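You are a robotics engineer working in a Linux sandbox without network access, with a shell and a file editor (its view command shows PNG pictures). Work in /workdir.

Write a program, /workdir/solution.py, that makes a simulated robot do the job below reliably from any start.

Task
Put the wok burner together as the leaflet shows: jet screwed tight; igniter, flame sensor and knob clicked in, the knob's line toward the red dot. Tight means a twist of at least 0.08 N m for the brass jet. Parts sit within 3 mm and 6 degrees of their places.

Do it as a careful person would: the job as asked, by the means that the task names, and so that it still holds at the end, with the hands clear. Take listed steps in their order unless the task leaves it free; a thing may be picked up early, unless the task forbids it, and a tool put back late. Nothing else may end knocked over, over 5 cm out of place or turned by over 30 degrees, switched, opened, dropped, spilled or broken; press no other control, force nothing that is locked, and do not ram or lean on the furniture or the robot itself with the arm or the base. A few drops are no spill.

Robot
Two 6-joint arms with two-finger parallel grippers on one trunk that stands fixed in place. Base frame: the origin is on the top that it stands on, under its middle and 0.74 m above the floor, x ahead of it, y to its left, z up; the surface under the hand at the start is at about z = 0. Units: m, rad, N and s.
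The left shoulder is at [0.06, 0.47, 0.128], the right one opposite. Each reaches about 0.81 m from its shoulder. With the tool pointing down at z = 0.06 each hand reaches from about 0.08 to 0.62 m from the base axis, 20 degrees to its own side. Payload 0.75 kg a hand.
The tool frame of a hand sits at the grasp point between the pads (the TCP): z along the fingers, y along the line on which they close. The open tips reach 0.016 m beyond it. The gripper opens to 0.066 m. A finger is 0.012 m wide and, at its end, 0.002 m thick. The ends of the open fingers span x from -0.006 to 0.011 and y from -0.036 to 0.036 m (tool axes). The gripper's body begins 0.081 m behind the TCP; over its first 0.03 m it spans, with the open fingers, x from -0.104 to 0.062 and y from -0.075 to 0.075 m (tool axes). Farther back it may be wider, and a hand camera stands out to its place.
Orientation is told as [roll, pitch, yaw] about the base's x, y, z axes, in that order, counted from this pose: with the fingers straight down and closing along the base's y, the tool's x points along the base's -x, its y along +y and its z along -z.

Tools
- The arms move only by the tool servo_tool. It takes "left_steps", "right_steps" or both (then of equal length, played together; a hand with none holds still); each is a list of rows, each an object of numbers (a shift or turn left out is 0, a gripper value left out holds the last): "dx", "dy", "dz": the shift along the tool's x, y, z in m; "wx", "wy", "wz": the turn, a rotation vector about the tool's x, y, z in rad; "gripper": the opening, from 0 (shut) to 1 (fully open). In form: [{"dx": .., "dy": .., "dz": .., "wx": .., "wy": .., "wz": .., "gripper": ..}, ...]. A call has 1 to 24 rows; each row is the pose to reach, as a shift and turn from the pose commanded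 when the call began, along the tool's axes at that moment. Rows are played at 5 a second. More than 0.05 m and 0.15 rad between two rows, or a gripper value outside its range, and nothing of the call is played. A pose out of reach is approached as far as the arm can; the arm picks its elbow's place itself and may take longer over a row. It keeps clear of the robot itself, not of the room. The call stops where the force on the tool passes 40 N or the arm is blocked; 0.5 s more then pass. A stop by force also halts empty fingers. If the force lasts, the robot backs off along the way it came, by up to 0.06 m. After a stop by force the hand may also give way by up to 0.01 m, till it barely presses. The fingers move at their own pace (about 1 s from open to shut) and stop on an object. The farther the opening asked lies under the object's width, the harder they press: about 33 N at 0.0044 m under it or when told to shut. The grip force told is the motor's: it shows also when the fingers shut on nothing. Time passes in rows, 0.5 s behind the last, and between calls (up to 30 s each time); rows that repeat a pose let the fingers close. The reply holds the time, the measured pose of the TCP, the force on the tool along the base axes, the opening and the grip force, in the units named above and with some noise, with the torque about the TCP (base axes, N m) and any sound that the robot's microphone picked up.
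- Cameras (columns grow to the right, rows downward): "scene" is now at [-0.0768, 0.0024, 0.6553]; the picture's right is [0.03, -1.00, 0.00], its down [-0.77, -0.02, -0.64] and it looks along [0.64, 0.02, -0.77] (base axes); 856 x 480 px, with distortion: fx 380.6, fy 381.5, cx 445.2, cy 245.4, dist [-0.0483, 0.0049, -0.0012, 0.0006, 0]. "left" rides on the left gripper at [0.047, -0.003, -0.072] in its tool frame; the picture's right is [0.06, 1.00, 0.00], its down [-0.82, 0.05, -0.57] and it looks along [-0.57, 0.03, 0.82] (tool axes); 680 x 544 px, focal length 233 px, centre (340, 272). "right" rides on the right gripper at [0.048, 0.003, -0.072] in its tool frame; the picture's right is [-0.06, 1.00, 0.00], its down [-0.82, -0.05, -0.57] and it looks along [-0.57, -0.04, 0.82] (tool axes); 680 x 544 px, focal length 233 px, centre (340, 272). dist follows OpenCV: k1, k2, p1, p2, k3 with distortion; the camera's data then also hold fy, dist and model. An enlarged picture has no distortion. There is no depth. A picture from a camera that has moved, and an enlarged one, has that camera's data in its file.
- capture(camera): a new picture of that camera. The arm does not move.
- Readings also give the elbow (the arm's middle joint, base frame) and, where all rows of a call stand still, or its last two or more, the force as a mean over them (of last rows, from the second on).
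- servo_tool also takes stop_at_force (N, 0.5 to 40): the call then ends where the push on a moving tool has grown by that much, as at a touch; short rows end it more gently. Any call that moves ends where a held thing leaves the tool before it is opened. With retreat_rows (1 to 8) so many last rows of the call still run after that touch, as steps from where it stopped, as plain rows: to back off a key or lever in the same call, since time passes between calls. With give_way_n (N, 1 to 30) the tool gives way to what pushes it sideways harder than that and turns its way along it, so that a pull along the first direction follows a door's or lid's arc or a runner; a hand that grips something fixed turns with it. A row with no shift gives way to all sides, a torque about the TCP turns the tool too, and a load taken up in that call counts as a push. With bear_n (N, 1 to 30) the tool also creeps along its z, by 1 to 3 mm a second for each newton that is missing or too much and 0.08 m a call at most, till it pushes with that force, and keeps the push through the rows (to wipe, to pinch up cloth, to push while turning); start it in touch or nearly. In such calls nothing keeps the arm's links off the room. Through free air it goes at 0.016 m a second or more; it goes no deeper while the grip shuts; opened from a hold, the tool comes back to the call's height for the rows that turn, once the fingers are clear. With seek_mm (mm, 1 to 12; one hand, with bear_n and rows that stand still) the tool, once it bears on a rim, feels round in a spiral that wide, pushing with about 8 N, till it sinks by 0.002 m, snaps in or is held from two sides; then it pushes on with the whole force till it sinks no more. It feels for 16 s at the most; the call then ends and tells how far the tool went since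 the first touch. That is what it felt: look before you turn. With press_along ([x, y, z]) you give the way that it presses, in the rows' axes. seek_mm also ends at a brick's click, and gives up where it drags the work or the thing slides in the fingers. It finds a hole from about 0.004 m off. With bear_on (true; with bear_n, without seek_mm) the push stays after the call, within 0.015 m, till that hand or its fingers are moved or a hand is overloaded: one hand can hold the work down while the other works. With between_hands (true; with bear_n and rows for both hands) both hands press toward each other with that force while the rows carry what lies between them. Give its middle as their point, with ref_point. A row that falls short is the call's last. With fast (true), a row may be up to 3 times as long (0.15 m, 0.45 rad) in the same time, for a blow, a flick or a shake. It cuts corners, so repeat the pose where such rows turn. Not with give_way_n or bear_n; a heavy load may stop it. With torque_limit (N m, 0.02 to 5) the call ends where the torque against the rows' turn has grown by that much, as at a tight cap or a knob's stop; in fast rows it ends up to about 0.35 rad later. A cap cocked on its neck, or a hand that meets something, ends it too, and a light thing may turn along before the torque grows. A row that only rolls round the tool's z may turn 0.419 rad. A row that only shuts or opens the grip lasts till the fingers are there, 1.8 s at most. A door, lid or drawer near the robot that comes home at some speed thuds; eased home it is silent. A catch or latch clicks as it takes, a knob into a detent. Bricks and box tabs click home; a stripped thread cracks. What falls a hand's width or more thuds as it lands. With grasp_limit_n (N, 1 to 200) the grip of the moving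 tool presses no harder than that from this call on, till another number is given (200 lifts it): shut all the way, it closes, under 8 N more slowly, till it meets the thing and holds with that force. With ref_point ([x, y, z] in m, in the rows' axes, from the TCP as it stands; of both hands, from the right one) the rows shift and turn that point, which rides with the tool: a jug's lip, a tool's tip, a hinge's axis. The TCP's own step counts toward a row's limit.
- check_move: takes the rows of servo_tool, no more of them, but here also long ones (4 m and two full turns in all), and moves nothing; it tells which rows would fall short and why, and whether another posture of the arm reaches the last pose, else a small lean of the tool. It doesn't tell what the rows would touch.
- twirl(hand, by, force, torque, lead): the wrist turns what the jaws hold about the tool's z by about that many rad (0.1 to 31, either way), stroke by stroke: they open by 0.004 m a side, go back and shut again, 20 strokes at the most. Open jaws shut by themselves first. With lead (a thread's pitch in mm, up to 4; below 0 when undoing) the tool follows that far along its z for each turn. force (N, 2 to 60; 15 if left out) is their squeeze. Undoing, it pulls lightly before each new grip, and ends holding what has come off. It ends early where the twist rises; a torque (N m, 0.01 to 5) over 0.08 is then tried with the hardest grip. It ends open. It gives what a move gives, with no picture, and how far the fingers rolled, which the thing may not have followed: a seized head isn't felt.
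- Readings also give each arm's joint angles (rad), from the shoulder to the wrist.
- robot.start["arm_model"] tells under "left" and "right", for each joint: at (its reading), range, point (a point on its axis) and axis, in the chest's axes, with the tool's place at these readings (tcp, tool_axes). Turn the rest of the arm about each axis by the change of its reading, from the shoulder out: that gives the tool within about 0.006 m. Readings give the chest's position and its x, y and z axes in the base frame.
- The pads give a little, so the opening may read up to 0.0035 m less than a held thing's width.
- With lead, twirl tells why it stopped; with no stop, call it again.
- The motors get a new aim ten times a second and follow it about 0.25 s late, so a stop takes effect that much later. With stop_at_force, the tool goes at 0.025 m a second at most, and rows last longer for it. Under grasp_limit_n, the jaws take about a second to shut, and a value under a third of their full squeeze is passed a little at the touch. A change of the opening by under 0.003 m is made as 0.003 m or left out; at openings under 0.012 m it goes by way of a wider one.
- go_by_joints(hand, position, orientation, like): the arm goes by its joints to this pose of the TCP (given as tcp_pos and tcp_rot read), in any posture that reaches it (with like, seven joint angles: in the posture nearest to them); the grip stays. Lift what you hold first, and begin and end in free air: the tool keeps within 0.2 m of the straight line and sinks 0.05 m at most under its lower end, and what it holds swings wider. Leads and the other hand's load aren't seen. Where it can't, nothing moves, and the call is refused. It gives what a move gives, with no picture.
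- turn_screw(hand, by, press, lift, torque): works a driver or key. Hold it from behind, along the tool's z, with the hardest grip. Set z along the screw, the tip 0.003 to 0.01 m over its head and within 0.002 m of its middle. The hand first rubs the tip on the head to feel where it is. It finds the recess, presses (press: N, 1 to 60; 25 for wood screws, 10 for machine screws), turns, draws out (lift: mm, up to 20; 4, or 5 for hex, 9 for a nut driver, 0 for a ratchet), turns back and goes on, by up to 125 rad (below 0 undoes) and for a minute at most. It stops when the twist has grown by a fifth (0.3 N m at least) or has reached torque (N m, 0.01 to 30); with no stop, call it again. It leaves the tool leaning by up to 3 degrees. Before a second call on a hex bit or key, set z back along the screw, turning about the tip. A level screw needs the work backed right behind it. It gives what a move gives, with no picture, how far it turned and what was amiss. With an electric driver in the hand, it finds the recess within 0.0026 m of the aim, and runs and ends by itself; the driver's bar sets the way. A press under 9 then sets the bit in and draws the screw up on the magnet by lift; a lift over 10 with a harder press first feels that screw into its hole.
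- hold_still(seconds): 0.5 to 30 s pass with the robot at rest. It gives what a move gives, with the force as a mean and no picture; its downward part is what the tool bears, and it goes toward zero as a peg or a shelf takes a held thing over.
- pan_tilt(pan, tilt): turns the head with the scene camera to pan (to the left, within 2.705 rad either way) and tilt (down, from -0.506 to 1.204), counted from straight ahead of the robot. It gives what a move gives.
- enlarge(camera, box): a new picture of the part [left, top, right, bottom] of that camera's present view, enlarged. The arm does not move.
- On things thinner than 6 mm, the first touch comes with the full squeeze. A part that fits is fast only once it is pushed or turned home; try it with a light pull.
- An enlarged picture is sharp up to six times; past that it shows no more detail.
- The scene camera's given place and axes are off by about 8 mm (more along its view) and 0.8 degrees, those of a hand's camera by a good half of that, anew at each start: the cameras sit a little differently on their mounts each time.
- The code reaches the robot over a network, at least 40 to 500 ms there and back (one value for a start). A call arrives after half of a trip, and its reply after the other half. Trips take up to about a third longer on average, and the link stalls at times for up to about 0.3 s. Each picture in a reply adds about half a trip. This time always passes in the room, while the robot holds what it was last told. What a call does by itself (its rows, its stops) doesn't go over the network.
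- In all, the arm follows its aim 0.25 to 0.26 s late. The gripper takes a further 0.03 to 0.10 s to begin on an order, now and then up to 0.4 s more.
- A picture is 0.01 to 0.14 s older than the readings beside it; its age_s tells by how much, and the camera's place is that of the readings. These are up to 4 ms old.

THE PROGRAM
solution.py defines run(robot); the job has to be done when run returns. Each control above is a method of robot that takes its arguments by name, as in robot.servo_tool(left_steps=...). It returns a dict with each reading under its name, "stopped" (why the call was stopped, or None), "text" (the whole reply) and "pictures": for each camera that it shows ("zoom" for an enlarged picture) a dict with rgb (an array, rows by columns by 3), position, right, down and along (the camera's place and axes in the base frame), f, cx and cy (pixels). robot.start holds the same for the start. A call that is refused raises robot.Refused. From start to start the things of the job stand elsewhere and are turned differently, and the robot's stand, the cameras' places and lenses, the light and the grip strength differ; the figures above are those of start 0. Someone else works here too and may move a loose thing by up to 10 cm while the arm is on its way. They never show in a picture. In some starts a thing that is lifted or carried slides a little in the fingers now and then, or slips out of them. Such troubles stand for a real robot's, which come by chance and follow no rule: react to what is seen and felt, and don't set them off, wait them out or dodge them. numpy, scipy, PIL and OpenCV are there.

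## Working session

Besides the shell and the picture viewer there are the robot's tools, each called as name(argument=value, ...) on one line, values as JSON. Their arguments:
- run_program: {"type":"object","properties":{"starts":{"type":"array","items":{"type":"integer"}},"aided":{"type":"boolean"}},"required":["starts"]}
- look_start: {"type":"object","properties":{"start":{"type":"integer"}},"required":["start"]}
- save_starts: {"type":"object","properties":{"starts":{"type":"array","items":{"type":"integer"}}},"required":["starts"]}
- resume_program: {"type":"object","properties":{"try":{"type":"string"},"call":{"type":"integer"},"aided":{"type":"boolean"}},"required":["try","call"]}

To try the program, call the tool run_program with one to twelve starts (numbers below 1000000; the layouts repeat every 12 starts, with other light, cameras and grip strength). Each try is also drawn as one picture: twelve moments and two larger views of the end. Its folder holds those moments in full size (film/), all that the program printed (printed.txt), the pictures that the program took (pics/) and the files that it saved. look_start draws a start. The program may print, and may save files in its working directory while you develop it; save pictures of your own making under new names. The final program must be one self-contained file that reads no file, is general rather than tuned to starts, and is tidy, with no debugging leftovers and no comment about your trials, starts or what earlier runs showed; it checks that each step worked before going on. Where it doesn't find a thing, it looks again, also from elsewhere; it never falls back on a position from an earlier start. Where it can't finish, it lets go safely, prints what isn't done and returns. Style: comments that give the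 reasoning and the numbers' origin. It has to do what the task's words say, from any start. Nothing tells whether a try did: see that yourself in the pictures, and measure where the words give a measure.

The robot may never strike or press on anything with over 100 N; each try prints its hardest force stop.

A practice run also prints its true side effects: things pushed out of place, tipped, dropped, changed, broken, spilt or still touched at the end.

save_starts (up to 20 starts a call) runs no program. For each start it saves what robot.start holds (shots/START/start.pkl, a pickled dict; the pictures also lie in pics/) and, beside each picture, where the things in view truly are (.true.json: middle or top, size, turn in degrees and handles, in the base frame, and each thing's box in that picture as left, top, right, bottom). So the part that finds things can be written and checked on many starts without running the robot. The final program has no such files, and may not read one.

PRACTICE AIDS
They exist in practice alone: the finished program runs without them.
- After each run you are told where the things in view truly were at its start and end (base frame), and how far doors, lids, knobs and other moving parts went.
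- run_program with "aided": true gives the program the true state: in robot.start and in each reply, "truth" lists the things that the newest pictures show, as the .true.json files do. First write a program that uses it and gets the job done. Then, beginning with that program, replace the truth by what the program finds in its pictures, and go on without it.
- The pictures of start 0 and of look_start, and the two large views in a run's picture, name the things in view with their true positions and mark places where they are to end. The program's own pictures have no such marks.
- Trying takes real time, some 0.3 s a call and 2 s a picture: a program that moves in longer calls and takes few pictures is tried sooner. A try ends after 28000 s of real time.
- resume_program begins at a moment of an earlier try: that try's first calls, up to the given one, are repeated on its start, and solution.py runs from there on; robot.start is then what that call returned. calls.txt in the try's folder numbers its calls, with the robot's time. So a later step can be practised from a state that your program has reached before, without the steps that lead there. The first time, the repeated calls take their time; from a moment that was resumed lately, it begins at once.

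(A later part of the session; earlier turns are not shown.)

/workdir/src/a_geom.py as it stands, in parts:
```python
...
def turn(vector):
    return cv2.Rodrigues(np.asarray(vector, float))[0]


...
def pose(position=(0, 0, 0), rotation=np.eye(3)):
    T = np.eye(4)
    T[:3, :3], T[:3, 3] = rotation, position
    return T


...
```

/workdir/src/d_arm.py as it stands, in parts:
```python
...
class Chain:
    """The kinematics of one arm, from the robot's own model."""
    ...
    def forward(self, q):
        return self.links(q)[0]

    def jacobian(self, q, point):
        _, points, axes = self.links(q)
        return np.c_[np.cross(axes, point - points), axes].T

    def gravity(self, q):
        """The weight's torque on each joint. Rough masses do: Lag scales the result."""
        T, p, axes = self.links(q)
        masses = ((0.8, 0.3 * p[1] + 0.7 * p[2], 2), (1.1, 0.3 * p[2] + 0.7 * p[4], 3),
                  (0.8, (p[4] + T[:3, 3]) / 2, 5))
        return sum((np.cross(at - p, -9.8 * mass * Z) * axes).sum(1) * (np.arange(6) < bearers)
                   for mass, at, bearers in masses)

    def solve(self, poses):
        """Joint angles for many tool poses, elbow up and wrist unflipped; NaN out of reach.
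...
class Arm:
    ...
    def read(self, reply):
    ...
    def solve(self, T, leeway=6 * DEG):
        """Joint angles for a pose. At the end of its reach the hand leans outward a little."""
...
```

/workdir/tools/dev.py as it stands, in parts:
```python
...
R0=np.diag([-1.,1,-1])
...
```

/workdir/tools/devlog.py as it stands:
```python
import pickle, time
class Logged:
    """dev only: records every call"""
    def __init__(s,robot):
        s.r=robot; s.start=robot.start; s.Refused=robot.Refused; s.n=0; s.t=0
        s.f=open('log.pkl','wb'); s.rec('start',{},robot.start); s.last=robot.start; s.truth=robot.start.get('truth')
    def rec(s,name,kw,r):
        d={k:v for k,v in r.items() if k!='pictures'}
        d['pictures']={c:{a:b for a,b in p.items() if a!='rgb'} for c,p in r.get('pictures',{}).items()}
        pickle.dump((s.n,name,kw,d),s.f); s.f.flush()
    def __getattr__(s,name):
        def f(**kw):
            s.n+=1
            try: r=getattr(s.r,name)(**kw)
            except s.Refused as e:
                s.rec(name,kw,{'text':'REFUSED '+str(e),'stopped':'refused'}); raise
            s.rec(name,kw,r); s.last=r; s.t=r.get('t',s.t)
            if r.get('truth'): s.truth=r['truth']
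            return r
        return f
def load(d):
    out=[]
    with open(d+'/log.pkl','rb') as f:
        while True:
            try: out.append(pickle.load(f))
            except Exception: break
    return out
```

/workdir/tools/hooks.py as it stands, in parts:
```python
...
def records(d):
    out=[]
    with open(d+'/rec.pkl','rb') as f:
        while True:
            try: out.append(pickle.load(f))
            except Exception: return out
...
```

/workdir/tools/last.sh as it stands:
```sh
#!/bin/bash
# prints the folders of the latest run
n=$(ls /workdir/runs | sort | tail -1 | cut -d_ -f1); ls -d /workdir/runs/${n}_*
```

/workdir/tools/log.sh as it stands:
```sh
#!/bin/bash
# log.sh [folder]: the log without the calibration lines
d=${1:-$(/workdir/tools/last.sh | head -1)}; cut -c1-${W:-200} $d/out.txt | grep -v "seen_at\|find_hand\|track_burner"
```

```bash
cd /workdir && tools/log.sh runs/015_start120 | sed -n '31,100p'; echo; tools/log.sh runs/015_start127 | sed -n '31,90p'
```

```text
  31    59 leg jet n333 tot 5.2 | R th-7 [lean-6 c1.0] [lean-8 c1.2]  (2.0s) 
  32    64 travel right miss [-0.2 -1.1 -0.2 -0.1  0.1 -0.2]  (0.0s) 
  33    64 inspect right jet at [-147.7 -229.5  -44.8] tilt 0.2 yaw -53.0 ERR [ 1.5 -1.9  0.7] tilt 0/0 0.53/194 0.30/186 0.56/198 0.60/162 0.57/210 0.45/198 (0.5s) 
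  33    64 move right miss [ -2.7   6.3  27.3   2.5  -1.6 166. ] F[4.4, 9.4, -1.7] gap 30.0   (0.0s)  !!the right wrist would have to flip
  33    64 take jet 0.53/194 0.30/186 0.56/198 0.60/162 0.57/210 0.45/198 (2.5s)  !!the right wrist would have to flip
  33    64 take hook failed PicklingError("Can't pickle <class '<run_path>.Place'>: import of module '<run_path>' failed")  !!the right wrist would have to flip
  33    64 RECOVER <run_path>.Trouble: the right wrist would have to flip
  34    65 move right miss [-0.8 -0.6 -0.3 -0.4  0.3 -0.2] F[-0.3, -0.2, -7.4] gap 30.0   (0.0s) 
  34    65 leg jet n348 tot 5.3 | R th-7 [lean-7 c1.0] [lean-8 c1.3]  (1.8s) 
  35    68 travel right miss [ 0.1 -0.2  0.4 -0.1 -0.1  0.4]  (0.0s) 
  36    68 inspect right jet at [-147.9 -229.1  -45.1] tilt 2.0 yaw 108.0 ERR [ 1.1 -1.6  0.4] tilt 2/0 0.61/194 0.43/178 (0.1s) 
  37    70 move right miss [-0.2 -0.5 -0.1  0.  -0.1 -0.4] F[0.5, 1.4, 4.4] gap 30.0   (0.0s) 
  38    70 inspect right jet at [-147.9 -229.5  -44.9] tilt 0.3 yaw 108.0 ERR [ 1.2 -1.7  0.6] tilt 0/0 0.59/221 0.42/193 (0.1s) 
  39    72 move right miss [ 0.7 -0.   0.2 -0.  -0.3  0.1] F[-2.0, -5.8, 2.7] gap 30.0   (0.0s) 
  40    73 jaws F[-1.9, -6.2, 2.2] gap 16.6   (0.0s) 
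  41    74 feel right miss [-0.2 -0.2  0.   0.   0.  -0.3] F[-0.1, -1.3, -7.0] gap 16.6   (0.0s) 
  41    74 take jet 0.61/194 0.43/178 0.59/221 0.42/193 (2.0s) 
  41    74 take hook failed PicklingError("Can't pickle <class '<run_path>.Place'>: import of module '<run_path>' failed") 
  42    79 travel right miss [-0.7  0.7 -0.3  0.3 -0.1  0.3]  (0.1s) 
  45    79 measure right jet at [-0.5  1.  27.9] tilt 0.9 yaw -149.8 ERR [ 0.1 -0.8  0.4] tilt 1/1 inhand [ 0.9  0.1 -0.5  0.2 -0.1  0.1] 0.62/517 0.69/885 0.72/270 (0.3s) 
  47    83 approach right miss [-0.4 -0.   1.4  0.2 -0.1 -0.1] F[11.6, 23.2, 2.4] gap 16.6   (0.0s) 
  50    83 measure right jet at [-0.1  0.3 16.3] tilt 0.4 yaw -150.2 ERR [-0.7 -0.4 -0.2] tilt 0/0 inhand [ 0.8  0.1 -0.4  0.2 -0.1  0.1] 0.65/459 0.68/814 0.72/257 (0.3s) 
  51    86 feel right miss [ 0.2 -0.2  5.6  0.3 -0.2 -0.1] F[4.6, 9.4, 16.2] gap 16.6   (0.0s) 
  52    87 push 0 [-0.4 -0.4 11.7] F[6.7, 13.1, 5.0] gap 16.6   (0.0s) 
  53    89 jaws F[1.7, 4.1, 1.1] gap 29.5   (0.0s) 
  54    90 move right miss [ 0.2 -0.2  0.9 -0.  -0.1 -0.2] F[2.4, 4.1, -4.6] gap 29.5   (0.0s) 
  57    90 measure right jet at [0.1 0.1 6.8] tilt 0.3 yaw -150.2 ERR [-0.6 -0.5  0.3] tilt 0/0 0.66/691 0.64/1281 0.70/449 (0.4s) 
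  60   103 travel left miss [-0.4  0.   1.  -0.1  0.2  0.4]  (0.1s) 
  63   103 measure left jet at [0.  0.  6.8] tilt 0.2 yaw -150.2 ERR [-0.6 -0.5  0.3] tilt 0/0 0.67/845 0.70/1226 0.66/385 (0.4s) 
  64   106 approach left miss [-0.1 -0.3 -0.2  0.1  0.   0. ] F[1.2, -1.4, 2.9] gap 26.0   (0.0s) 
  65   107 push 0 [-2.1  2.2 11.9] F[-4.9, 7.1, -3.1] gap 26.0   (0.0s) 
  66   109 roll -2.6 tq [-0.17, -0.15, -0.05] gf 0.0 [ 0.5 -2.5 11.4] F[-0.5, -0.6, -1.8] gap 26.0   (0.0s) 
  67   111 jaws F[3.0, -3.5, 0.1] gap 16.9   (0.0s) 
  68   113 roll 0.0 tq [0.2, 0.24, 0.04] gf 10.3 [-0.8  1.7 11.4] F[0.9, -2.2, -0.3] gap 16.9   (0.0s) 
  69   115 roll 2.6 tq [0.27, 0.14, -0.02] gf 10.4 [ 1.5 -1.  11. ] F[9.6, -13.2, 3.5] gap 16.9   (0.0s) 
  70   116 jaws F[-3.3, 4.5, -4.0] gap 26.0   (0.0s) 
  71   118 push 0 [ 3.7 -1.6 11.1] F[-0.3, 0.6, -1.8] gap 26.0   (0.0s) 
  72   121 roll -2.6 tq [-0.09, -0.09, -0.03] gf 0.0 [ 0.7  0.1 11.1] F[-2.2, 2.4, -1.5] gap 26.0   (0.0s) 
  73   122 jaws F[2.5, -4.7, 0.6] gap 16.9   (0.0s) 
  74   125 roll 0.0 tq [-0.03, 0.17, 0.04] gf 11.7 [-0.3  0.7 10.7] F[-2.0, 1.6, 0.4] gap 16.9   (0.0s) 
  75   127 roll 2.6 tq [0.25, 0.05, 0.02] gf 12.1 [ 0.5 -0.8 10.5] F[6.6, -10.7, 3.4] gap 16.9   (0.0s) 
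  76   128 jaws F[4.0, -4.7, -0.4] gap 26.0   (0.0s) 
  77   129 push 0 [ 3.9 -1.7 10.5] F[-1.4, 1.4, -1.3] gap 26.0   (0.0s) 
  78   133 roll -2.6 tq [0.3, 0.12, -0.04] gf 0.0 [ 1.3 -1.3 10.5] F[8.0, -10.9, 1.5] gap 26.0   (0.0s) 
  79   134 jaws F[6.6, -12.3, 2.4] gap 17.1   (0.0s) 
  80   136 roll 0.0 tq [0.28, 0.2, 0.06] gf 9.7 [-0.5  1.  10.4] F[1.0, -2.6, -0.8] gap 16.9   (0.0s) 
  81   139 roll 2.6 tq [0.1, 0.1, 0.06] gf 9.9 [ 0.8 -0.9 10.5] F[-3.5, 5.3, -0.4] gap 16.9   (0.0s) 
  82   140 jaws F[3.9, -5.6, 0.1] gap 26.0   (0.0s) 
  83   141 push 0 [ 4.3 -1.5 10.5] F[-1.8, 2.1, -2.3] gap 26.0   (0.0s) 
  84   144 roll -2.6 tq [-0.17, -0.11, -0.04] gf 0.1 [ 1.7 -0.8 10.3] F[-1.1, 0.9, -1.8] gap 26.0   (0.0s) 
  85   146 jaws F[-0.1, -1.8, -0.1] gap 16.6   (0.0s) 
  86   147 roll -1.6 tq [-0.31, -0.11, 0.08] gf 26.0 [-1.2 -0.6 10.2] F[-0.2, 0.4, -0.5] gap 16.6   (0.0s) 
  87   148 roll -0.5 tq [0.12, 0.11, 0.03] gf 26.1 [-1.1  0.8 10.1] F[3.7, -7.1, 4.0] gap 16.6   (0.0s) 
  88   150 roll 0.5 tq [0.24, 0.26, 0.17] gf 26.0 [0.3 1.3 9.8] F[4.6, -7.6, 3.3] gap 16.5   (0.0s) 
  89   151 roll 1.6 tq [0.25, 0.18, 0.04] gf 26.3 [ 8.8  5.4 10.1] F[3.2, 2.2, -0.3] gap 11.7   (0.0s) 
  90   153 roll 2.6 tq [-0.21, -0.03, -0.04] gf 19.9 [13.5  2.7 11.9] F[-1.6, 2.7, -0.9] gap 0.0 stopped in row 3 (left hand): the held thing left the tool; the commanded pose is now the measured one 
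  90   153 RECOVER <run_path>.Trouble: the left arm was stopped: stopped in row 3 (left hand): the held thing left the tool; the commanded pose is now the measured one
  91   154 move left miss [ 1.9 -1.3 15.3 -1.4 -1.   0.1] F[-0.5, 1.1, -6.2] gap 0.0   (0.0s) 
  91   154 leg jet n195 tot 3.7 | L th-0 [lean0 c0.2] [lean0 c0.5]  (1.3s) 
  92   161 travel left miss [-0.5 -0.8 10.5 -1.  -0.7 -0.2]  (0.1s) 
  93   161 inspect left jet at [-0.4  0.2  3.6] tilt 0.4 yaw -30.8 ERR [ 0.1 -0.4  0.1] tilt 0/0 0.71/225 0.43/199 (0.1s) 
  94   163 move left miss [ 1.6  0.4  2.4 -0.5 -0.2  0.2] F[2.3, -3.6, 4.7] gap 30.0   (0.0s) 
  95   163 inspect left jet at [-0.5  0.3  3.6] tilt 0.8 yaw -30.8 ERR [ 0.1 -0.3  0.1] tilt 1/0 0.75/224 0.57/187 (0.1s) 
  96   165 move left miss [ 0.5  0.3  0.3 -0.2 -0.3  0. ] F[2.7, -2.9, 4.6] gap 30.0   (0.0s) 
  97   166 jaws F[-4.1, 7.5, 1.5] gap 16.6   (0.0s) 
  98   168 feel left miss [-0.6  0.7 -5.6  0.8  0.6  0.1] F[-0.2, 2.4, -0.6] gap 0.0 stopped in row 4 (left hand): the held thing left the tool; the commanded pose is now the measured one  (0.0s)  !!t
  98   168 take jet 0.71/225 0.43/199 0.75/224 0.57/187 (1.6s)  !!the left arm was stopped: stopped in row 4 (left hand): the held thing left the tool; the commanded pose is now the measured one
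  98   168 take hook failed PicklingError("Can't pickle <class '<run_path>.Place'>: import of module '<run_path>' failed")  !!the left arm was stopped: stopped in row 4 (left hand): the held thing lef
  98   168 RECOVER <run_path>.Trouble: the left arm was stopped: stopped in row 4 (left hand): the held thing left the tool; the commanded pose is now the measured one
  98   168 install ======== jet FAILED wall 213 0.70/1226 0.66/385 0.71/225 0.43/199 0.75/224 0.57/187 (8.0s) 

  31    56 leg jet n443 tot 5.3 | L th15 [lean15 c1.0] [lean15 c1.3]  (2.7s) 
  33    68 travel left miss [ 0.2  0.1  5.3 -0.3 -0.1  0.2]  (0.1s) 
  34    68 inspect left jet at [-202.1 -192.7  -57.1] tilt 0.2 yaw -45.7 ERR [-1.8  1.2 -0.6] tilt 0/0 0.87/192 0.44/199 (0.1s) 
  35    70 move left miss [ 0.5 -1.4 -0.3 -0.2 -0.1  0.1] F[-1.7, 17.5, 0.4] gap 29.9   (0.0s) 
  36    70 inspect left jet at [-202.1 -192.7  -57. ] tilt 0.1 yaw -45.7 ERR [-1.8  1.2 -0.5] tilt 0/0 0.84/226 0.53/185 (0.1s) 
  37    71 move left miss [ 0.9  0.2 -1.7  0.2 -0.1  0. ] F[-0.1, 0.1, 3.3] gap 29.9   (0.0s) 
  41    77 approach left miss [ 0.7 -1.3  0.3 -0.3  0.  -0.3] F[-1.1, 11.5, 2.3] gap 29.9   (0.0s) 
  42    78 jaws F[-1.7, 14.6, 1.5] gap 16.5   (0.0s) 
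  43    80 feel left miss [ 0.8 -0.2  4.6 -0.2 -0.2 -0.2] F[-0.7, -0.9, -6.6] gap 16.5   (0.0s) 
  43    80 take jet 0.87/192 0.44/199 0.84/226 0.53/185 (3.1s) 
  43    80 take hook failed PicklingError("Can't pickle <class '<run_path>.Place'>: import of module '<run_path>' failed") 
  44    84 travel left miss [ 2.1  2.5 -1.1  0.  -0.2 -0.2]  (0.2s) 
  47    84 measure left jet at [ 1.6  2.8 26.3] tilt 0.3 yaw -119.8 ERR [-0.6  0.2 -0.2] tilt 0/0 inhand [ 1.7 -0.1 -1.  -0.2  0.3 -0.4] 0.65/791 0.67/878 0.69/327 (0.3s) 
  51    90 approach left miss [-2.2 -0.7 -0.1  0.1 -0.1 -0.3] F[0.0, -1.8, 4.3] gap 16.5   (0.0s) 
  54    90 measure left jet at [-2.6 -0.6 14.2] tilt 0.1 yaw -119.9 ERR [-0.2  0.3 -0.3] tilt 0/0 inhand [ 1.8 -0.  -1.2 -0.4  0.1 -0.3] 0.66/816 0.65/738 0.69/326 (0.4s) 
  57    96 approach left miss [-0.6 -0.1  1.7  0.1  0.1 -0.3] F[0.8, -1.4, 4.3] gap 16.5   (0.0s) 
  60    96 measure left jet at [-1.1 -0.1 16.2] tilt 0.2 yaw -119.9 ERR [-0.7  0.7 -0.3] tilt 0/0 inhand [ 1.8  0.  -1.2 -0.4  0.2 -0.3] 0.66/816 0.65/751 0.70/325 (0.3s) 
  64   102 approach left miss [-1.8 -1.1  1.9 -0.1 -0.1 -0.2] F[0.2, -1.3, 3.5] gap 16.5   (0.0s) 
  67   102 measure left jet at [-2.1 -1.2 16.4] tilt 0.2 yaw -119.9 ERR [-0.7 -0.3 -0.1] tilt 0/0 inhand [ 1.8  0.  -1.3 -0.5  0.1 -0.3] 0.66/806 0.65/758 0.67/325 (0.3s) 
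  68   105 feel left miss [-1.7 -2.6  9.6 -1.1  0.1  0.2] F[-6.2, 5.3, 12.4] gap 16.5   (0.0s) 
  69   106 feel left miss [-1.8 -0.9 -0.9 -0.   0.2  0. ] F[-3.4, 3.0, -4.4] gap 16.5   (0.0s) 
  72   106 measure left jet at [-1.5  0.3 19.4] tilt 8.4 yaw -119.7 ERR [-0.7  0.  -0.2] tilt 8/8 inhand [ 2.8 -0.  -2.8 -0.5  8.5 -0.3] 0.67/810 0.66/801 0.72/313 (0.3s) 
  76   113 approach left miss [-2.9 -1.9  0.5  0.1 -0.1 -0.1] F[1.4, -2.4, 4.0] gap 16.5   (0.0s) 
  79   113 measure left jet at [-3.1 -2.4 14.7] tilt 0.1 yaw -119.6 ERR [ 0.1  0.7 -0.8] tilt 0/0 inhand [ 2.8 -0.  -2.7 -0.5  8.5 -0.3] 0.66/807 0.68/800 0.70/325 (0.3s) 
  83   120 approach left miss [ 0.3  0.7  2.9 -0.2 -0.  -0. ] F[1.2, -0.8, 4.2] gap 16.5   (0.0s) 
  86   120 measure left jet at [-0.3  0.4 15.4] tilt 0.9 yaw -119.7 ERR [-0.7  0.1 -0.1] tilt 1/1 inhand [ 3.5 -0.  -0.8 -0.4  7.7 -0.3] 0.66/801 0.67/823 0.71/324 (0.3s) 
  87   122 feel left miss [ 0.3 -0.3  6.  -0.5  0.1  0.2] F[3.5, -0.5, 18.3] gap 16.5   (0.0s) 
  88   123 push 0 [-1.3 -2.8 13.3] F[-4.1, 1.3, -3.1] gap 16.5   (0.0s) 
  89   124 jaws F[2.3, -3.2, -1.5] gap 29.6   (0.0s) 
  90   126 move left miss [ 0.3 -1.3  3.2 -0.4 -0.3  0.1] F[-0.4, -0.1, -5.4] gap 29.6   (0.0s) 
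  93   126 measure left jet at [0.1 0.  6.9] tilt 0.4 yaw -119.5 ERR [-0.6 -0.3 -0.6] tilt 0/0 0.67/917 0.69/1224 0.68/454 (0.3s) 
  94   129 travel left miss [ 0.1  0.2 -0.8  0.4  0.2  0. ]  (0.0s) 
  97   129 measure left jet at [0.1 0.  6.7] tilt 0.1 yaw -119.5 ERR [-0.5 -0.2 -0.8] tilt 0/0 0.68/870 0.69/1184 0.66/382 (0.4s) 
 101   136 approach left miss [ 0.1 -0.9  3.7 -0.1 -0.1  0. ] F[0.6, -2.3, 4.0] gap 25.5   (0.0s) 
 102   138 push 0 [-2.   1.1 16.8] F[-2.4, 3.4, -3.2] gap 25.5   (0.0s) 
 103   140 roll -2.6 tq [-0.03, -0.08, -0.01] gf 0.1 [ 1.5 -4.1 17.1] F[3.4, -5.5, -1.0] gap 25.5   (0.0s) 
 104   141 jaws F[4.0, -5.5, 0.7] gap 16.8   (0.0s) 
 105   144 roll 0.0 tq [-0.14, -0.01, -0.02] gf 0.1 [-7.8 -8.8 18.2] F[-0.1, 0.6, -1.1] gap 0.3 stopped in row 6 (left hand): the held thing left the tool; the commanded pose is now the measured one  
 105   144 RECOVER <run_path>.Trouble: the left arm was stopped: stopped in row 6 (left hand): the held thing left the tool; the commanded pose is now the measured one
 106   145 move left miss [ 0.9 -1.8 18.  -1.8 -1.1 -0.2] F[0.1, -0.2, -6.3] gap 0.3   (0.0s) 
 106   145 leg jet n175 tot 3.7 | L th-0 [lean0 c0.2] [lean0 c0.5]  (1.2s) 
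 107   147 travel left miss [-0.6  0.5  8.9 -1.  -0.5  0.1]  (0.0s) 
 108   147 inspect left jet at [0.2 0.2 6.5] tilt 0.0 yaw -37.6 ERR [-0.3 -0.1 -1. ] tilt 0/0 0.70/224 0.40/193 (0.1s) 
 109   149 move left miss [ 0.  -1.4  0.6 -0.4 -0.1 -0.2] F[1.1, -2.3, 4.7] gap 29.3   (0.0s) 
 110   149 inspect left jet at [0.4 0.2 5.8] tilt 0.1 yaw -37.6 ERR [-0.1 -0.1 -1.7] tilt 0/0 0.68/224 0.56/187 (0.1s) 
 111   151 move left miss [-0.8 -0.8  0.1 -0.4  0.  -0.3] F[1.7, -2.4, 4.7] gap 29.3   (0.0s) 
 112   152 jaws F[-3.9, 5.0, 2.3] gap 16.5   (0.0s) 
 113   153 feel left miss [-0.8  1.2 -7.5  0.8  0.6 -0. ] F[-0.1, -0.3, -6.5] gap 16.5   (0.0s) 
 113   153 take jet 0.70/224 0.40/193 0.68/224 0.56/187 (1.4s) 
 113   153 take hook failed PicklingError("Can't pickle <class '<run_path>.Place'>: import of module '<run_path>' failed") 
 114   154 travel left miss [-0.4 -0.3 -5.3  0.4  0.3 -0.5]  (0.0s) 
 117   154 measure left jet at [-0.5 -0.2 22.8] tilt 1.0 yaw -30.2 ERR [ 0.   0.4 -0.7] tilt 1/1 inhand [ 0.2  0.  -1.8 -0.6  0.4 -0.3] 0.68/873 0.69/815 0.72/312 (0.3s) 
 121   161 approach left miss [-0.3  0.9 -0.8 -0.2  0.1 -0. ] F[3.7, -5.6, 3.6] gap 16.5   (0.0s) 
 124   161 measure left jet at [-0.4  0.6 13.5] tilt 0.2 yaw -29.8 ERR [0.3 0.3 0. ] tilt 0/0 inhand [ 0.2  0.1 -1.7 -0.6  0.4 -0.3] 0.66/878 0.67/695 0.73/308 (0.3s) 
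 125   164 feel left miss [ 0.1  0.1  6.1 -0.5 -0.2  0.2] F[-1.0, 1.1, 5.5] gap 16.5   (0.0s) 
 126   165 push 0 [ 0.3 -0.1 10.9] F[-0.5, -1.0, -3.6] gap 16.5   (0.0s) 
 127   166 jaws F[7.6, -9.3, 0.8] gap 29.6   (0.0s) 
 128   167 move left miss [-1.4  1.2 -1.4 -0.1 -0.1 -0. ] F[-0.8, -1.1, -5.6] gap 29.6   (0.0s) 
 131   167 measure left jet at [-0.   0.   6.8] tilt 0.1 yaw -29.5 ERR [-0.5 -0.2 -0.7] tilt 0/0 0.69/929 0.68/1233 0.65/453 (0.4s) 
 132   170 travel left miss [-2.6 -1.6  7.2 -0.7 -0.5 -0.3]  (0.0s) 
```

```bash
cd /workdir && cat > /tmp/l1.py <<'E'
exec(open('tools/dev.py').read())
d,h=sys.argv[1],sys.argv[2]
L=load(d); c=Chain(L[0][3],h); cmd=None; qp=None
for n,name,kw,r in L:
    if name=='go_by_joints' and kw['hand']==h: cmd=pose(kw['position'],Rotation.from_euler('xyz',kw['orientation']).as_matrix()@R0)
    elif name=='servo_tool' and h+'_steps' in kw:
        w=kw[h+'_steps'][-1]; cmd=cmd@pose([w['dx'],w['dy'],w['dz']],turn([w['wx'],w['wy'],w['wz']]))
    else: continue
    q=np.array(r[h+'_joint angles'])[JOINTS]; a=c.solve(cmd[None])[0]
    t=[l for l in r['text'].split('\n') if l.strip() and not l.startswith(('t:','left','right','chest','head pan'))]
    if qp is not None and int(sys.argv[3])<=n<=int(sys.argv[4]): print(n,q,'dq',(1000*(q-qp)).round().astype(int),'lead',(1000*(a-q)).round().astype(int),' '.join(t))
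    qp=q
E
python3 /tmp/l1.py runs/015_start127 left 0 104; cat > /tmp/l2.py <<'E'
exec(open('tools/dev.py').read()); exec(open('tools/hooks.py').read())
for d in sorted(glob.glob('runs/01[25]*')):
    s=records(d)[-1][5]
    for a in s['arms']: print(d,a['errors'][0][-6:]*[4,4,4,.7,.7,3], np.sqrt(np.diag(a['errors'][1]))[-6:]*[4,4,4,.7,.7,3])
E
python3 /tmp/l2.py
```

```text
11 [ 0.94  0.09  1.6  -0.07  1.05  0.18] dq [1326  483   17  -68 -915  567] lead [  2  -7  10  -2 -10   1] 
13 [ 0.09 -0.36  2.34  1.02  1.06 -1.73] dq [ -850  -454   744  1093     5 -1906] lead [ -5 -27   6  11   4  -5] 
15 [ 1.48 -0.27  2.2  -0.49  1.09  1.31] dq [ 1388    93  -140 -1515    27  3037] lead [  0   1 -12  -5  -3   2] 
17 [ 1.    0.21  1.61 -0.04  1.35  1.35] dq [-473  478 -591  452  260   39] lead [ -7  -1 -19   4   9  -5] 
19 [ 1.02  0.21  1.61 -0.04  1.33 -0.39] dq [   12     2    -4    -2   -13 -1739] lead [  0 -26  -5   2   4  -7] 
21 [-0.39 -0.44  1.62 -0.04  1.98 -0.41] dq [-1409  -648    12     0   646   -21] lead [ -4 -21  -3   0   2  -2] 
33 [ 1.48  0.76  0.97 -0.17  1.21  0.61] dq [1875 1197 -651 -133 -769 1023] lead [-1  3 -5 -3 -8 -1] 
35 [ 1.48  0.83  0.95 -0.19  1.17  0.62] dq [  0  72 -19 -19 -44   9] lead [ -3  -3 -16  -3  -6  -2] 
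37 [ 1.48  0.86  0.95 -0.2   1.14  0.62] dq [ -4  33   0  -5 -30   0] lead [-5 -5  0 -3 -9  1] 
38 [ 1.48  0.86  0.95 -0.2   1.13  0.62] dq [ 0  2  0  0 -3  5] lead [ -4  -8 -14  -3  -6 -10] 
39 [ 1.48  0.86  0.95 -0.2   1.13  0.62] dq [-3 -5  0  2  0 -7] lead [ -1  -5 -14  -5  -6  -3] 
40 [ 1.48  0.87  0.93 -0.2   1.15  0.62] dq [  0   8 -19   2  12   0] lead [  1 -14   6  -7 -17  -3] 
41 [ 1.48  0.86  0.95 -0.2   1.13  0.61] dq [  2  -8  19   0 -16  -5] lead [  0  -6 -11  -8  -3   1] 
42 [ 1.48  0.86  0.95 -0.2   1.13  0.61] dq [ 0  1  0 -4  0  0] lead [  0  -7 -11  -4  -3   1] 
43 [ 1.48  0.83  0.92 -0.2   1.19  0.6 ] dq [  0 -31 -36   2  61 -14] lead [  1 -53 -13   1  -1  -2] 
44 [ 0.85  0.58  1.18  0.23  1.34 -1.43] dq [ -631  -251   265   427   154 -2023] lead [ 6 -3 -5  6  1  6] 
48 [ 0.85  0.59  1.2   0.23  1.31 -1.43] dq [  7  14  17   2 -32   0] lead [ 3 -7  3 11 -2  0] 
49 [ 0.85  0.59  1.2   0.23  1.31 -1.43] dq [ 2 -4  7  2  2  0] lead [ 0 -4 -3  9 -2  0] 
50 [ 0.85  0.59  1.2   0.24  1.31 -1.43] dq [ 0  2 -7  2  0 -2] lead [ 0 -6  3  8 -3  2] 
51 [ 0.86  0.59  1.2   0.23  1.31 -1.43] dq [ 2 -2  6 -2  0  2] lead [-2 -4 -2 10 -3  1] 
55 [ 0.86  0.6   1.19  0.23  1.32 -1.42] dq [  3  11 -14  -2   7   7] lead [ -3 -13   7   9  -7  -2] 
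56 [ 0.86  0.59  1.19  0.23  1.32 -1.42] dq [-1 -7  3  2  2  0] lead [-2 -7  6  6 -8 -3] 
57 [ 0.85  0.59  1.19  0.23  1.33 -1.42] dq [-4  0 -2 -2  3 -5] lead [  2  -7   8   8 -12   2] 
61 [ 0.85  0.59  1.19  0.24  1.32 -1.42] dq [-3  1  4  5 -7  2] lead [ 3 -6  3  5 -5 -1] 
62 [ 0.85  0.59  1.19  0.24  1.32 -1.42] dq [ 3  2  0 -1 -3  1] lead [ 0 -8  3  6 -1 -2] 
63 [ 0.86  0.59  1.19  0.23  1.32 -1.42] dq [ 4 -3  0 -4  5  4] lead [-4 -6  3  9 -6 -7] 
64 [ 0.86  0.59  1.2   0.24  1.32 -1.42] dq [-2 -4  2  4  0 -7] lead [-2 -2  1  6 -6  0] 
68 [ 0.85  0.59  1.22  0.25  1.29 -1.43] dq [ -4   2  22  14 -33  -7] lead [  0   9   4  -9 -10  -3] 
69 [ 0.85  0.59  1.19  0.24  1.33 -1.42] dq [  2   0 -31 -14  42  14] lead [  0 -33 -14  -1   4   3] 
73 [ 0.8   0.58  1.25  0.39  1.27 -1.53] dq [ -56  -12   68  157  -56 -115] lead [-2 -3 -1  8  0 -3] 
74 [ 0.8   0.58  1.26  0.39  1.27 -1.53] dq [ 0  0  7  0 -3  0] lead [-4 -3 -8  7  4 -4] 
75 [ 0.8   0.58  1.26  0.39  1.27 -1.53] dq [ 2  0 -2  0  0  0] lead [-6 -3 -8  6  5 -5] 
76 [ 0.81  0.58  1.25  0.39  1.28 -1.53] dq [ 4  0 -5 -2  5  3] lead [-10  -4  -4   8   0  -9] 
80 [ 0.8   0.58  1.25  0.39  1.28 -1.53] dq [-6  1 -4 -2  2 -3] lead [-4 -4 -1  9  0 -5] 
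81 [ 0.8   0.58  1.26  0.39  1.28 -1.53] dq [-3 -3  6  0 -2  0] lead [-2 -1 -7 10  2 -5] 
82 [ 0.8   0.57  1.25  0.39  1.28 -1.53] dq [ 2 -4 -4 -2  7  3] lead [-4  4 -4 12 -5 -8] 
83 [ 0.79  0.58  1.25  0.39  1.28 -1.54] dq [-4  4 -3  6  2 -7] lead [ 0  0 -2  6 -8 -1] 
87 [ 0.8   0.58  1.26  0.39  1.26 -1.54] dq [  4   9  14  -4 -25  -2] lead [  6   6   2  -5 -11   0] 
88 [ 0.8   0.58  1.26  0.39  1.26 -1.54] dq [ 0  0  0  0  2 -1] lead [  0 -28  -9   5  -3   1] 
89 [ 0.8   0.58  1.26  0.39  1.26 -1.54] dq [0 0 0 0 0 0] lead [  0 -28  -9   5  -3   1] 
90 [ 0.76  0.54  1.19  0.38  1.37 -1.52] dq [-34 -47 -70 -10 112  15] lead [ -3 -49 -13   1   5   2] 
94 [ 0.95  0.66  1.02 -0.04  1.49  0.  ] dq [ 185  122 -176 -423  113 1526] lead [  3 -10  -3  -1  -6   1] 
98 [ 0.95  0.65  1.1  -0.04  1.41  0.  ] dq [  2  -7  78   2 -80  -2] lead [-4 -7  1 -2 -4  3] 
99 [ 0.95  0.66  1.1  -0.04  1.41  0.01] dq [-3  3  0  0 -2  5] lead [ -2 -11   1  -2  -1  -1] 
100 [ 0.95  0.65  1.1  -0.04  1.41 -0.  ] dq [-2 -2  2  0  5 -7] lead [  1 -12  -1  -2  -4   5] 
101 [ 0.95  0.65  1.09 -0.04  1.42  0.  ] dq [  3  -5 -11   0   7   5] lead [ -1  -9   9  -2 -12   1] 
102 [ 0.95  0.65  1.08 -0.04  1.42  0.  ] dq [ 0  0 -5  4  5  0] lead [  2 -33  -2  -3  -6  -1] 
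103 [ 0.95  0.65  1.08 -0.04  1.42  2.6 ] dq [   0    0    0   -2   -5 2596] lead [  2 -33  -1  -1  -2   1] 
104 [ 0.95  0.65  1.09 -0.04  1.42  2.6 ] dq [ 2 -1  4  0 -2  0] lead [  0 -32  -5  -1   0   1] 
runs/012_start120 [ 0.79  0.42 -0.92  0.09 -0.06  2.52] [0.2  0.22 1.85 0.1  0.1  1.36]
runs/012_start120 [ 1.06 -0.26 -0.67 -0.43 -0.11 -0.41] [0.41 0.39 1.84 0.15 0.15 1.37]
runs/015_start120 [ 0.59  0.48 -0.66  0.29 -0.02  2.65] [0.38 0.38 1.86 0.14 0.14 1.37]
runs/015_start120 [ 0.77 -0.16 -0.6  -0.45 -0.04 -0.41] [0.34 0.33 1.75 0.1  0.12 1.36]
runs/015_start125 [ 0.64 -0.23 -1.    0.36  0.13 -0.95] [0.26 0.27 1.95 0.1  0.1  1.36]
runs/015_start125 [ 0.51 -0.11 -1.63 -0.22  0.28  0.38] [0.41 0.4  1.8  0.15 0.15 1.37]
runs/015_start127 [ 1.13  0.25 -0.79  0.41  0.11 -0.42] [0.27 0.3  1.69 0.1  0.1  1.36]
runs/015_start127 [ 0.42  0.08 -1.87 -0.26  0.12  0.51] [0.42 0.39 1.93 0.15 0.15 1.38]
```

```bash
cd /workdir && cat > /tmp/l3.py <<'E'
exec(open('tools/dev.py').read())
def series(d,h):
    L=load(d); c=Chain(L[0][3],h); cmd=None; out=[]
    for n,name,kw,r in L:
        if r.get('stopped'): break
        if name=='go_by_joints' and kw['hand']==h: cmd=pose(kw['position'],Rotation.from_euler('xyz',kw['orientation']).as_matrix()@R0); rows=[cmd,cmd]
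        elif name=='servo_tool' and h+'_steps' in kw:
            rows=[cmd]+[cmd@pose([w['dx'],w['dy'],w['dz']],turn([w['wx'],w['wy'],w['wz']])) for w in kw[h+'_steps']]; cmd=rows[-1]
        else: continue
        q=np.array(r[h+'_joint angles'])[JOINTS]; a=c.solve(cmd[None])[0]
        p=c.forward(q)[:3,3]; J=c.jacobian(q,p); q=q+J[:3].T@np.linalg.solve(J[:3]@J[:3].T+.04*np.eye(3),r[h+'_tcp_pos']-p)
        tau=-J.T@np.r_[r[h+'_ft_force'],r[h+'_torque']]
        out.append(dict(n=n,q=q,a=a,tau=tau,g=c.gravity(q),J=J,rows=rows,t=r['t']))
    return out
if __name__=='__main__':
  for d,h in (('runs/015_start127','left'),('runs/015_start120','left'),('runs/015_start120','right'),('runs/015_start125','left')):
    S=series(d,h); E=[]
    for j in range(6):
        A=np.array([[s['tau'][j],s['g'][j],1] for s in S]); y=np.array([s['a'][j]-s['q'][j] for s in S])
        w=np.linalg.lstsq(A,y,rcond=None)[0]; E.append(A@w-y); print(d,h,j,'K %.0f sag %.2f off %.1f res %.1f'%(1/w[0],w[1]*1e3,w[2]*1e3,1e3*E[-1].std()),'tau sd %.2f'%A[:,0].std())
    if '127' in d:
      for s in S: print(s['n'],'lead',(1e3*(s['a']-s['q'])).round().astype(int),'tau',s['tau'].round(2),'g',s['g'].round(1))
E
python3 /tmp/l3.py
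```

```text
runs/015_start127 left 0 K 2024 sag 0.00 off -1.6 res 2.9 tau sd 0.48
runs/015_start127 left 1 K 233 sag 0.44 off -18.8 res 9.9 tau sd 2.05
runs/015_start127 left 2 K 472 sag 10.28 off -50.2 res 5.4 tau sd 2.19
runs/015_start127 left 3 K 163 sag -24.88 off 1.1 res 3.7 tau sd 0.20
runs/015_start127 left 4 K 1981 sag -28.05 off -2.1 res 4.6 tau sd 1.31
runs/015_start127 left 5 K 84 sag 0.00 off -1.3 res 3.4 tau sd 0.03
1 lead [ -5 -23   4   1   4  -2] tau [-0.09 -0.19  2.33 -0.18  1.74  0.  ] g [ 0.   2.8  4.3  0.  -0.   0. ]
11 lead [  1  -6   9  -2 -11   1] tau [-0.18  1.45  1.42  0.01  0.23  0.05] g [0.  7.  4.9 0.  0.3 0. ]
13 lead [ -5 -27   5  11   4  -5] tau [ 1.14 -0.25  2.45 -0.58  1.5   0.04] g [ 0.   3.2  4.4 -0.5 -0.1  0. ]
15 lead [  0   1 -12  -6  -3   2] tau [ 0.78 -0.53 -2.95 -0.44 -1.81 -0.01] g [0.  3.9 4.4 0.3 0.1 0. ]
17 lead [ -8  -2 -19   4   9  -5] tau [-0.05 -1.03 -3.81  0.   -1.99  0.02] g [ 0.   7.3  4.5  0.  -0.   0. ]
19 lead [  0 -26  -6   2   3  -7] tau [ 0.26  0.25  2.49  0.13  1.45 -0.03] g [ 0.   7.4  4.5  0.  -0.   0. ]
21 lead [ -4 -21  -4   0   2  -2] tau [-0.11 -0.45  0.34 -0.14  0.88 -0.01] g [ 0.   2.5  4.3  0.  -0.   0. ]
33 lead [-1  2 -5 -3 -9 -1] tau [ 0.09  2.24  1.77  0.13  0.44 -0.  ] g [ 0.  10.7  4.7  0.1  0.2  0. ]
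35 lead [ -3  -2 -16  -3  -6  -2] tau [ 0.56 -1.47 -4.37 -0.26 -3.44 -0.04] g [ 0.  11.   4.7  0.1  0.1  0. ]
37 lead [-5 -5  0 -3 -9  1] tau [ 0.    1.73  0.84  0.06 -0.13 -0.01] g [ 0.  11.1  4.6  0.1  0.1  0. ]
38 lead [ -5  -8 -14  -3  -6 -10] tau [ 0.8  -1.53 -4.3  -0.21 -3.49 -0.1 ] g [ 0.  11.1  4.6  0.1  0.1  0. ]
39 lead [ -1  -5 -14  -4  -6  -3] tau [-0.48 -0.39 -3.57 -0.35 -3.33 -0.06] g [ 0.  11.1  4.6  0.1  0.1  0. ]
40 lead [  0 -14   6  -7 -17  -3] tau [ 0.43 -0.81 -3.51 -0.23 -3.07 -0.05] g [ 0.  11.1  4.7  0.1  0.1  0. ]
41 lead [  0  -6 -11  -8  -3   1] tau [ 0.48 -0.21 -2.57 -0.1  -2.46 -0.05] g [ 0.  11.1  4.6  0.1  0.2  0. ]
42 lead [  0  -7 -11  -4  -3   1] tau [ 0.35 -0.83 -3.44 -0.2  -2.87 -0.02] g [ 0.  11.1  4.6  0.1  0.1  0. ]
43 lead [  1 -54 -13   1  -2  -2] tau [-0.54 -3.57 -1.71 -0.34  0.23 -0.01] g [ 0.  11.   4.7  0.1  0.2  0. ]
44 lead [ 4 -2 -5  5  0  6] tau [-0.52  1.45  0.8  -0.25 -0.13 -0.02] g [ 0.   9.7  4.6 -0.2  0.   0. ]
48 lead [ 2 -7  2 11 -2  0] tau [ 0.84  2.41  1.99  0.09  0.38 -0.03] g [ 0.   9.8  4.5 -0.2  0.   0. ]
49 lead [ 0 -4 -3  9 -2  0] tau [ 0.11  2.33  1.73 -0.08  0.16 -0.  ] g [ 0.   9.7  4.5 -0.2  0.   0. ]
50 lead [ 0 -5  2  8 -4  2] tau [-0.08  2.03  1.41 -0.15  0.05 -0.01] g [ 0.   9.8  4.5 -0.2  0.   0. ]
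51 lead [-2 -4 -2 10 -3  1] tau [-0.64  2.04  1.4  -0.34  0.03  0.04] g [ 0.   9.7  4.5 -0.2  0.   0. ]
55 lead [ -4 -13   7   8  -7  -2] tau [ 0.24  0.82 -0.38  0.14 -0.9   0.02] g [ 0.   9.8  4.5 -0.2  0.   0. ]
56 lead [-2 -7  5  6 -9 -3] tau [ 0.01  1.77  1.58 -0.08  0.32  0.02] g [ 0.   9.8  4.5 -0.2  0.   0. ]
57 lead [  2  -7   8   8 -12   2] tau [-0.11  2.04  1.45 -0.17  0.09 -0.03] g [ 0.   9.8  4.5 -0.2  0.   0. ]
61 lead [ 2 -6  3  5 -5 -1] tau [-0.03  2.03  1.67 -0.15  0.26  0.03] g [ 0.   9.8  4.5 -0.2  0.   0. ]
62 lead [-1 -8  3  5 -2 -2] tau [0.74 2.23 1.68 0.12 0.21 0.01] g [ 0.   9.8  4.5 -0.2  0.   0. ]
63 lead [-4 -6  3  9 -6 -7] tau [-0.63  0.91  0.19 -0.18 -0.41  0.02] g [ 0.   9.8  4.5 -0.2  0.   0. ]
64 lead [-2 -2  2  6 -5  0] tau [-0.4   1.6   1.09 -0.19 -0.03  0.03] g [ 0.   9.8  4.5 -0.2  0.   0. ]
68 lead [ -1   9   5  -9 -10  -3] tau [-1.04  5.91  1.49 -0.6  -1.66  0.01] g [ 0.   9.7  4.5 -0.2  0.   0. ]
69 lead [ -1 -32 -14  -2   4   3] tau [-0.47 -2.18 -2.2   0.05 -0.65  0.02] g [ 0.   9.8  4.5 -0.2  0.   0. ]
73 lead [-3 -3 -1  7  0 -3] tau [-0.27  2.05  1.44 -0.32  0.05  0.  ] g [ 0.   9.7  4.5 -0.3  0.   0. ]
74 lead [-5 -2 -8  6  4 -4] tau [-0.34  1.1   0.18 -0.08 -0.57  0.01] g [ 0.   9.6  4.5 -0.3  0.   0. ]
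75 lead [-6 -3 -8  7  4 -5] tau [-0.17  1.85  1.56 -0.31  0.2   0.02] g [ 0.   9.6  4.5 -0.3  0.   0. ]
76 lead [-9 -4 -4  9  0 -9] tau [-0.25  1.89  1.63 -0.38  0.23  0.  ] g [ 0.   9.7  4.5 -0.3  0.   0. ]
80 lead [-4 -4 -2 10 -1 -5] tau [ 0.02  1.78  1.66 -0.27  0.34  0.01] g [ 0.   9.7  4.5 -0.3  0.   0. ]
81 lead [-3 -1 -8  9  2 -5] tau [ 0.03  2.05  1.69 -0.26  0.23 -0.  ] g [ 0.   9.6  4.5 -0.3  0.   0. ]
82 lead [-4  4 -4 12 -5 -8] tau [ 0.05  1.74  1.38 -0.23  0.15 -0.03] g [ 0.   9.6  4.5 -0.3  0.   0. ]
83 lead [-1  0 -2  6 -8 -1] tau [ 0.18  1.95  1.37 -0.17  0.04 -0.03] g [ 0.   9.6  4.5 -0.3  0.   0. ]
87 lead [  6   6   2  -6 -11   0] tau [ 1.18  9.1   5.77 -0.86  0.18 -0.04] g [ 0.   9.7  4.5 -0.3  0.   0. ]
88 lead [  0 -27  -8   5  -2   1] tau [-1.26 -1.48 -1.64  0.08 -0.49  0.06] g [ 0.   9.7  4.5 -0.3  0.   0. ]
89 lead [  0 -27  -8   5  -2   1] tau [-0.   -0.65  0.52 -0.16  0.68 -0.05] g [ 0.   9.7  4.5 -0.3  0.   0. ]
90 lead [ -3 -48 -12   1   4   2] tau [-0.13 -2.48 -1.43  0.25  0.2   0.04] g [ 0.   9.5  4.6 -0.3  0.   0. ]
94 lead [ 2 -9 -3 -1 -6  1] tau [ 0.24 -1.15 -3.08 -0.05 -2.27  0.  ] g [ 0.  10.1  4.6  0.  -0.   0. ]
98 lead [-4 -6  1 -2 -4  3] tau [-0.1   1.69  1.14 -0.07  0.01  0.03] g [ 0.  10.1  4.5  0.  -0.   0. ]
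99 lead [ -2 -12   1  -2  -1  -1] tau [-0.03  1.57  1.27 -0.06  0.17 -0.01] g [ 0.  10.1  4.5  0.  -0.   0. ]
100 lead [  0 -12  -1  -2  -5   5] tau [-0.32  0.37 -1.39 -0.21 -1.56 -0.06] g [ 0.  10.1  4.5  0.  -0.   0. ]
101 lead [ -2  -9   9  -2 -12   1] tau [-0.48  1.94  1.47 -0.21  0.18  0.03] g [ 0.  10.1  4.5  0.  -0.   0. ]
102 lead [  1 -33  -3  -3  -6  -1] tau [ 0.07 -1.75 -1.86  0.04 -0.71 -0.02] g [ 0.  10.1  4.5  0.  -0.   0. ]
103 lead [  1 -33  -1  -1  -2   1] tau [-0.29 -0.17  1.37 -0.04  1.36  0.01] g [ 0.  10.1  4.6  0.  -0.   0. ]
104 lead [ -1 -32  -5  -1   0   1] tau [-0.    0.86  2.08 -0.1   1.54 -0.03] g [ 0.  10.1  4.5  0.  -0.   0. ]
runs/015_start120 left 0 K 359 sag 0.00 off -0.4 res 2.3 tau sd 0.51
runs/015_start120 left 1 K -4200 sag -2.42 off -2.4 res 8.4 tau sd 1.23
runs/015_start120 left 2 K 1237 sag 9.67 off -48.8 res 3.8 tau sd 2.30
runs/015_start120 left 3 K 91 sag -30.46 off 0.4 res 2.3 tau sd 0.23
runs/015_start120 left 4 K 1180 sag 0.46 off -1.8 res 3.6 tau sd 1.37
runs/015_start120 left 5 K 19 sag 0.00 off -1.4 res 3.7 tau sd 0.04
runs/015_start120 right 0 K -12588 sag 0.00 off 0.4 res 3.2 tau sd 0.46
runs/015_start120 right 1 K 737 sag -1.81 off -5.0 res 17.1 tau sd 2.58
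runs/015_start120 right 2 K 459 sag -4.29 off 8.6 res 4.4 tau sd 3.33
runs/015_start120 right 3 K -500 sag -26.46 off 1.8 res 1.8 tau sd 0.17
runs/015_start120 right 4 K -1156 sag -9.88 off 3.2 res 4.4 tau sd 2.27
runs/015_start120 right 5 K 23 sag 0.00 off 0.3 res 5.4 tau sd 0.02
runs/015_start125 left 0 K 952 sag 0.00 off -0.3 res 1.7 tau sd 0.35
runs/015_start125 left 1 K 235 sag -0.85 off -11.6 res 9.1 tau sd 1.98
runs/015_start125 left 2 K 893 sag -19.16 off 80.5 res 4.7 tau sd 2.25
runs/015_start125 left 3 K 158 sag -30.10 off 0.9 res 2.0 tau sd 0.15
runs/015_start125 left 4 K 2108 sag -29.91 off 1.9 res 4.8 tau sd 1.24
runs/015_start125 left 5 K 13 sag 0.00 off 0.9 res 3.8 tau sd 0.04
```

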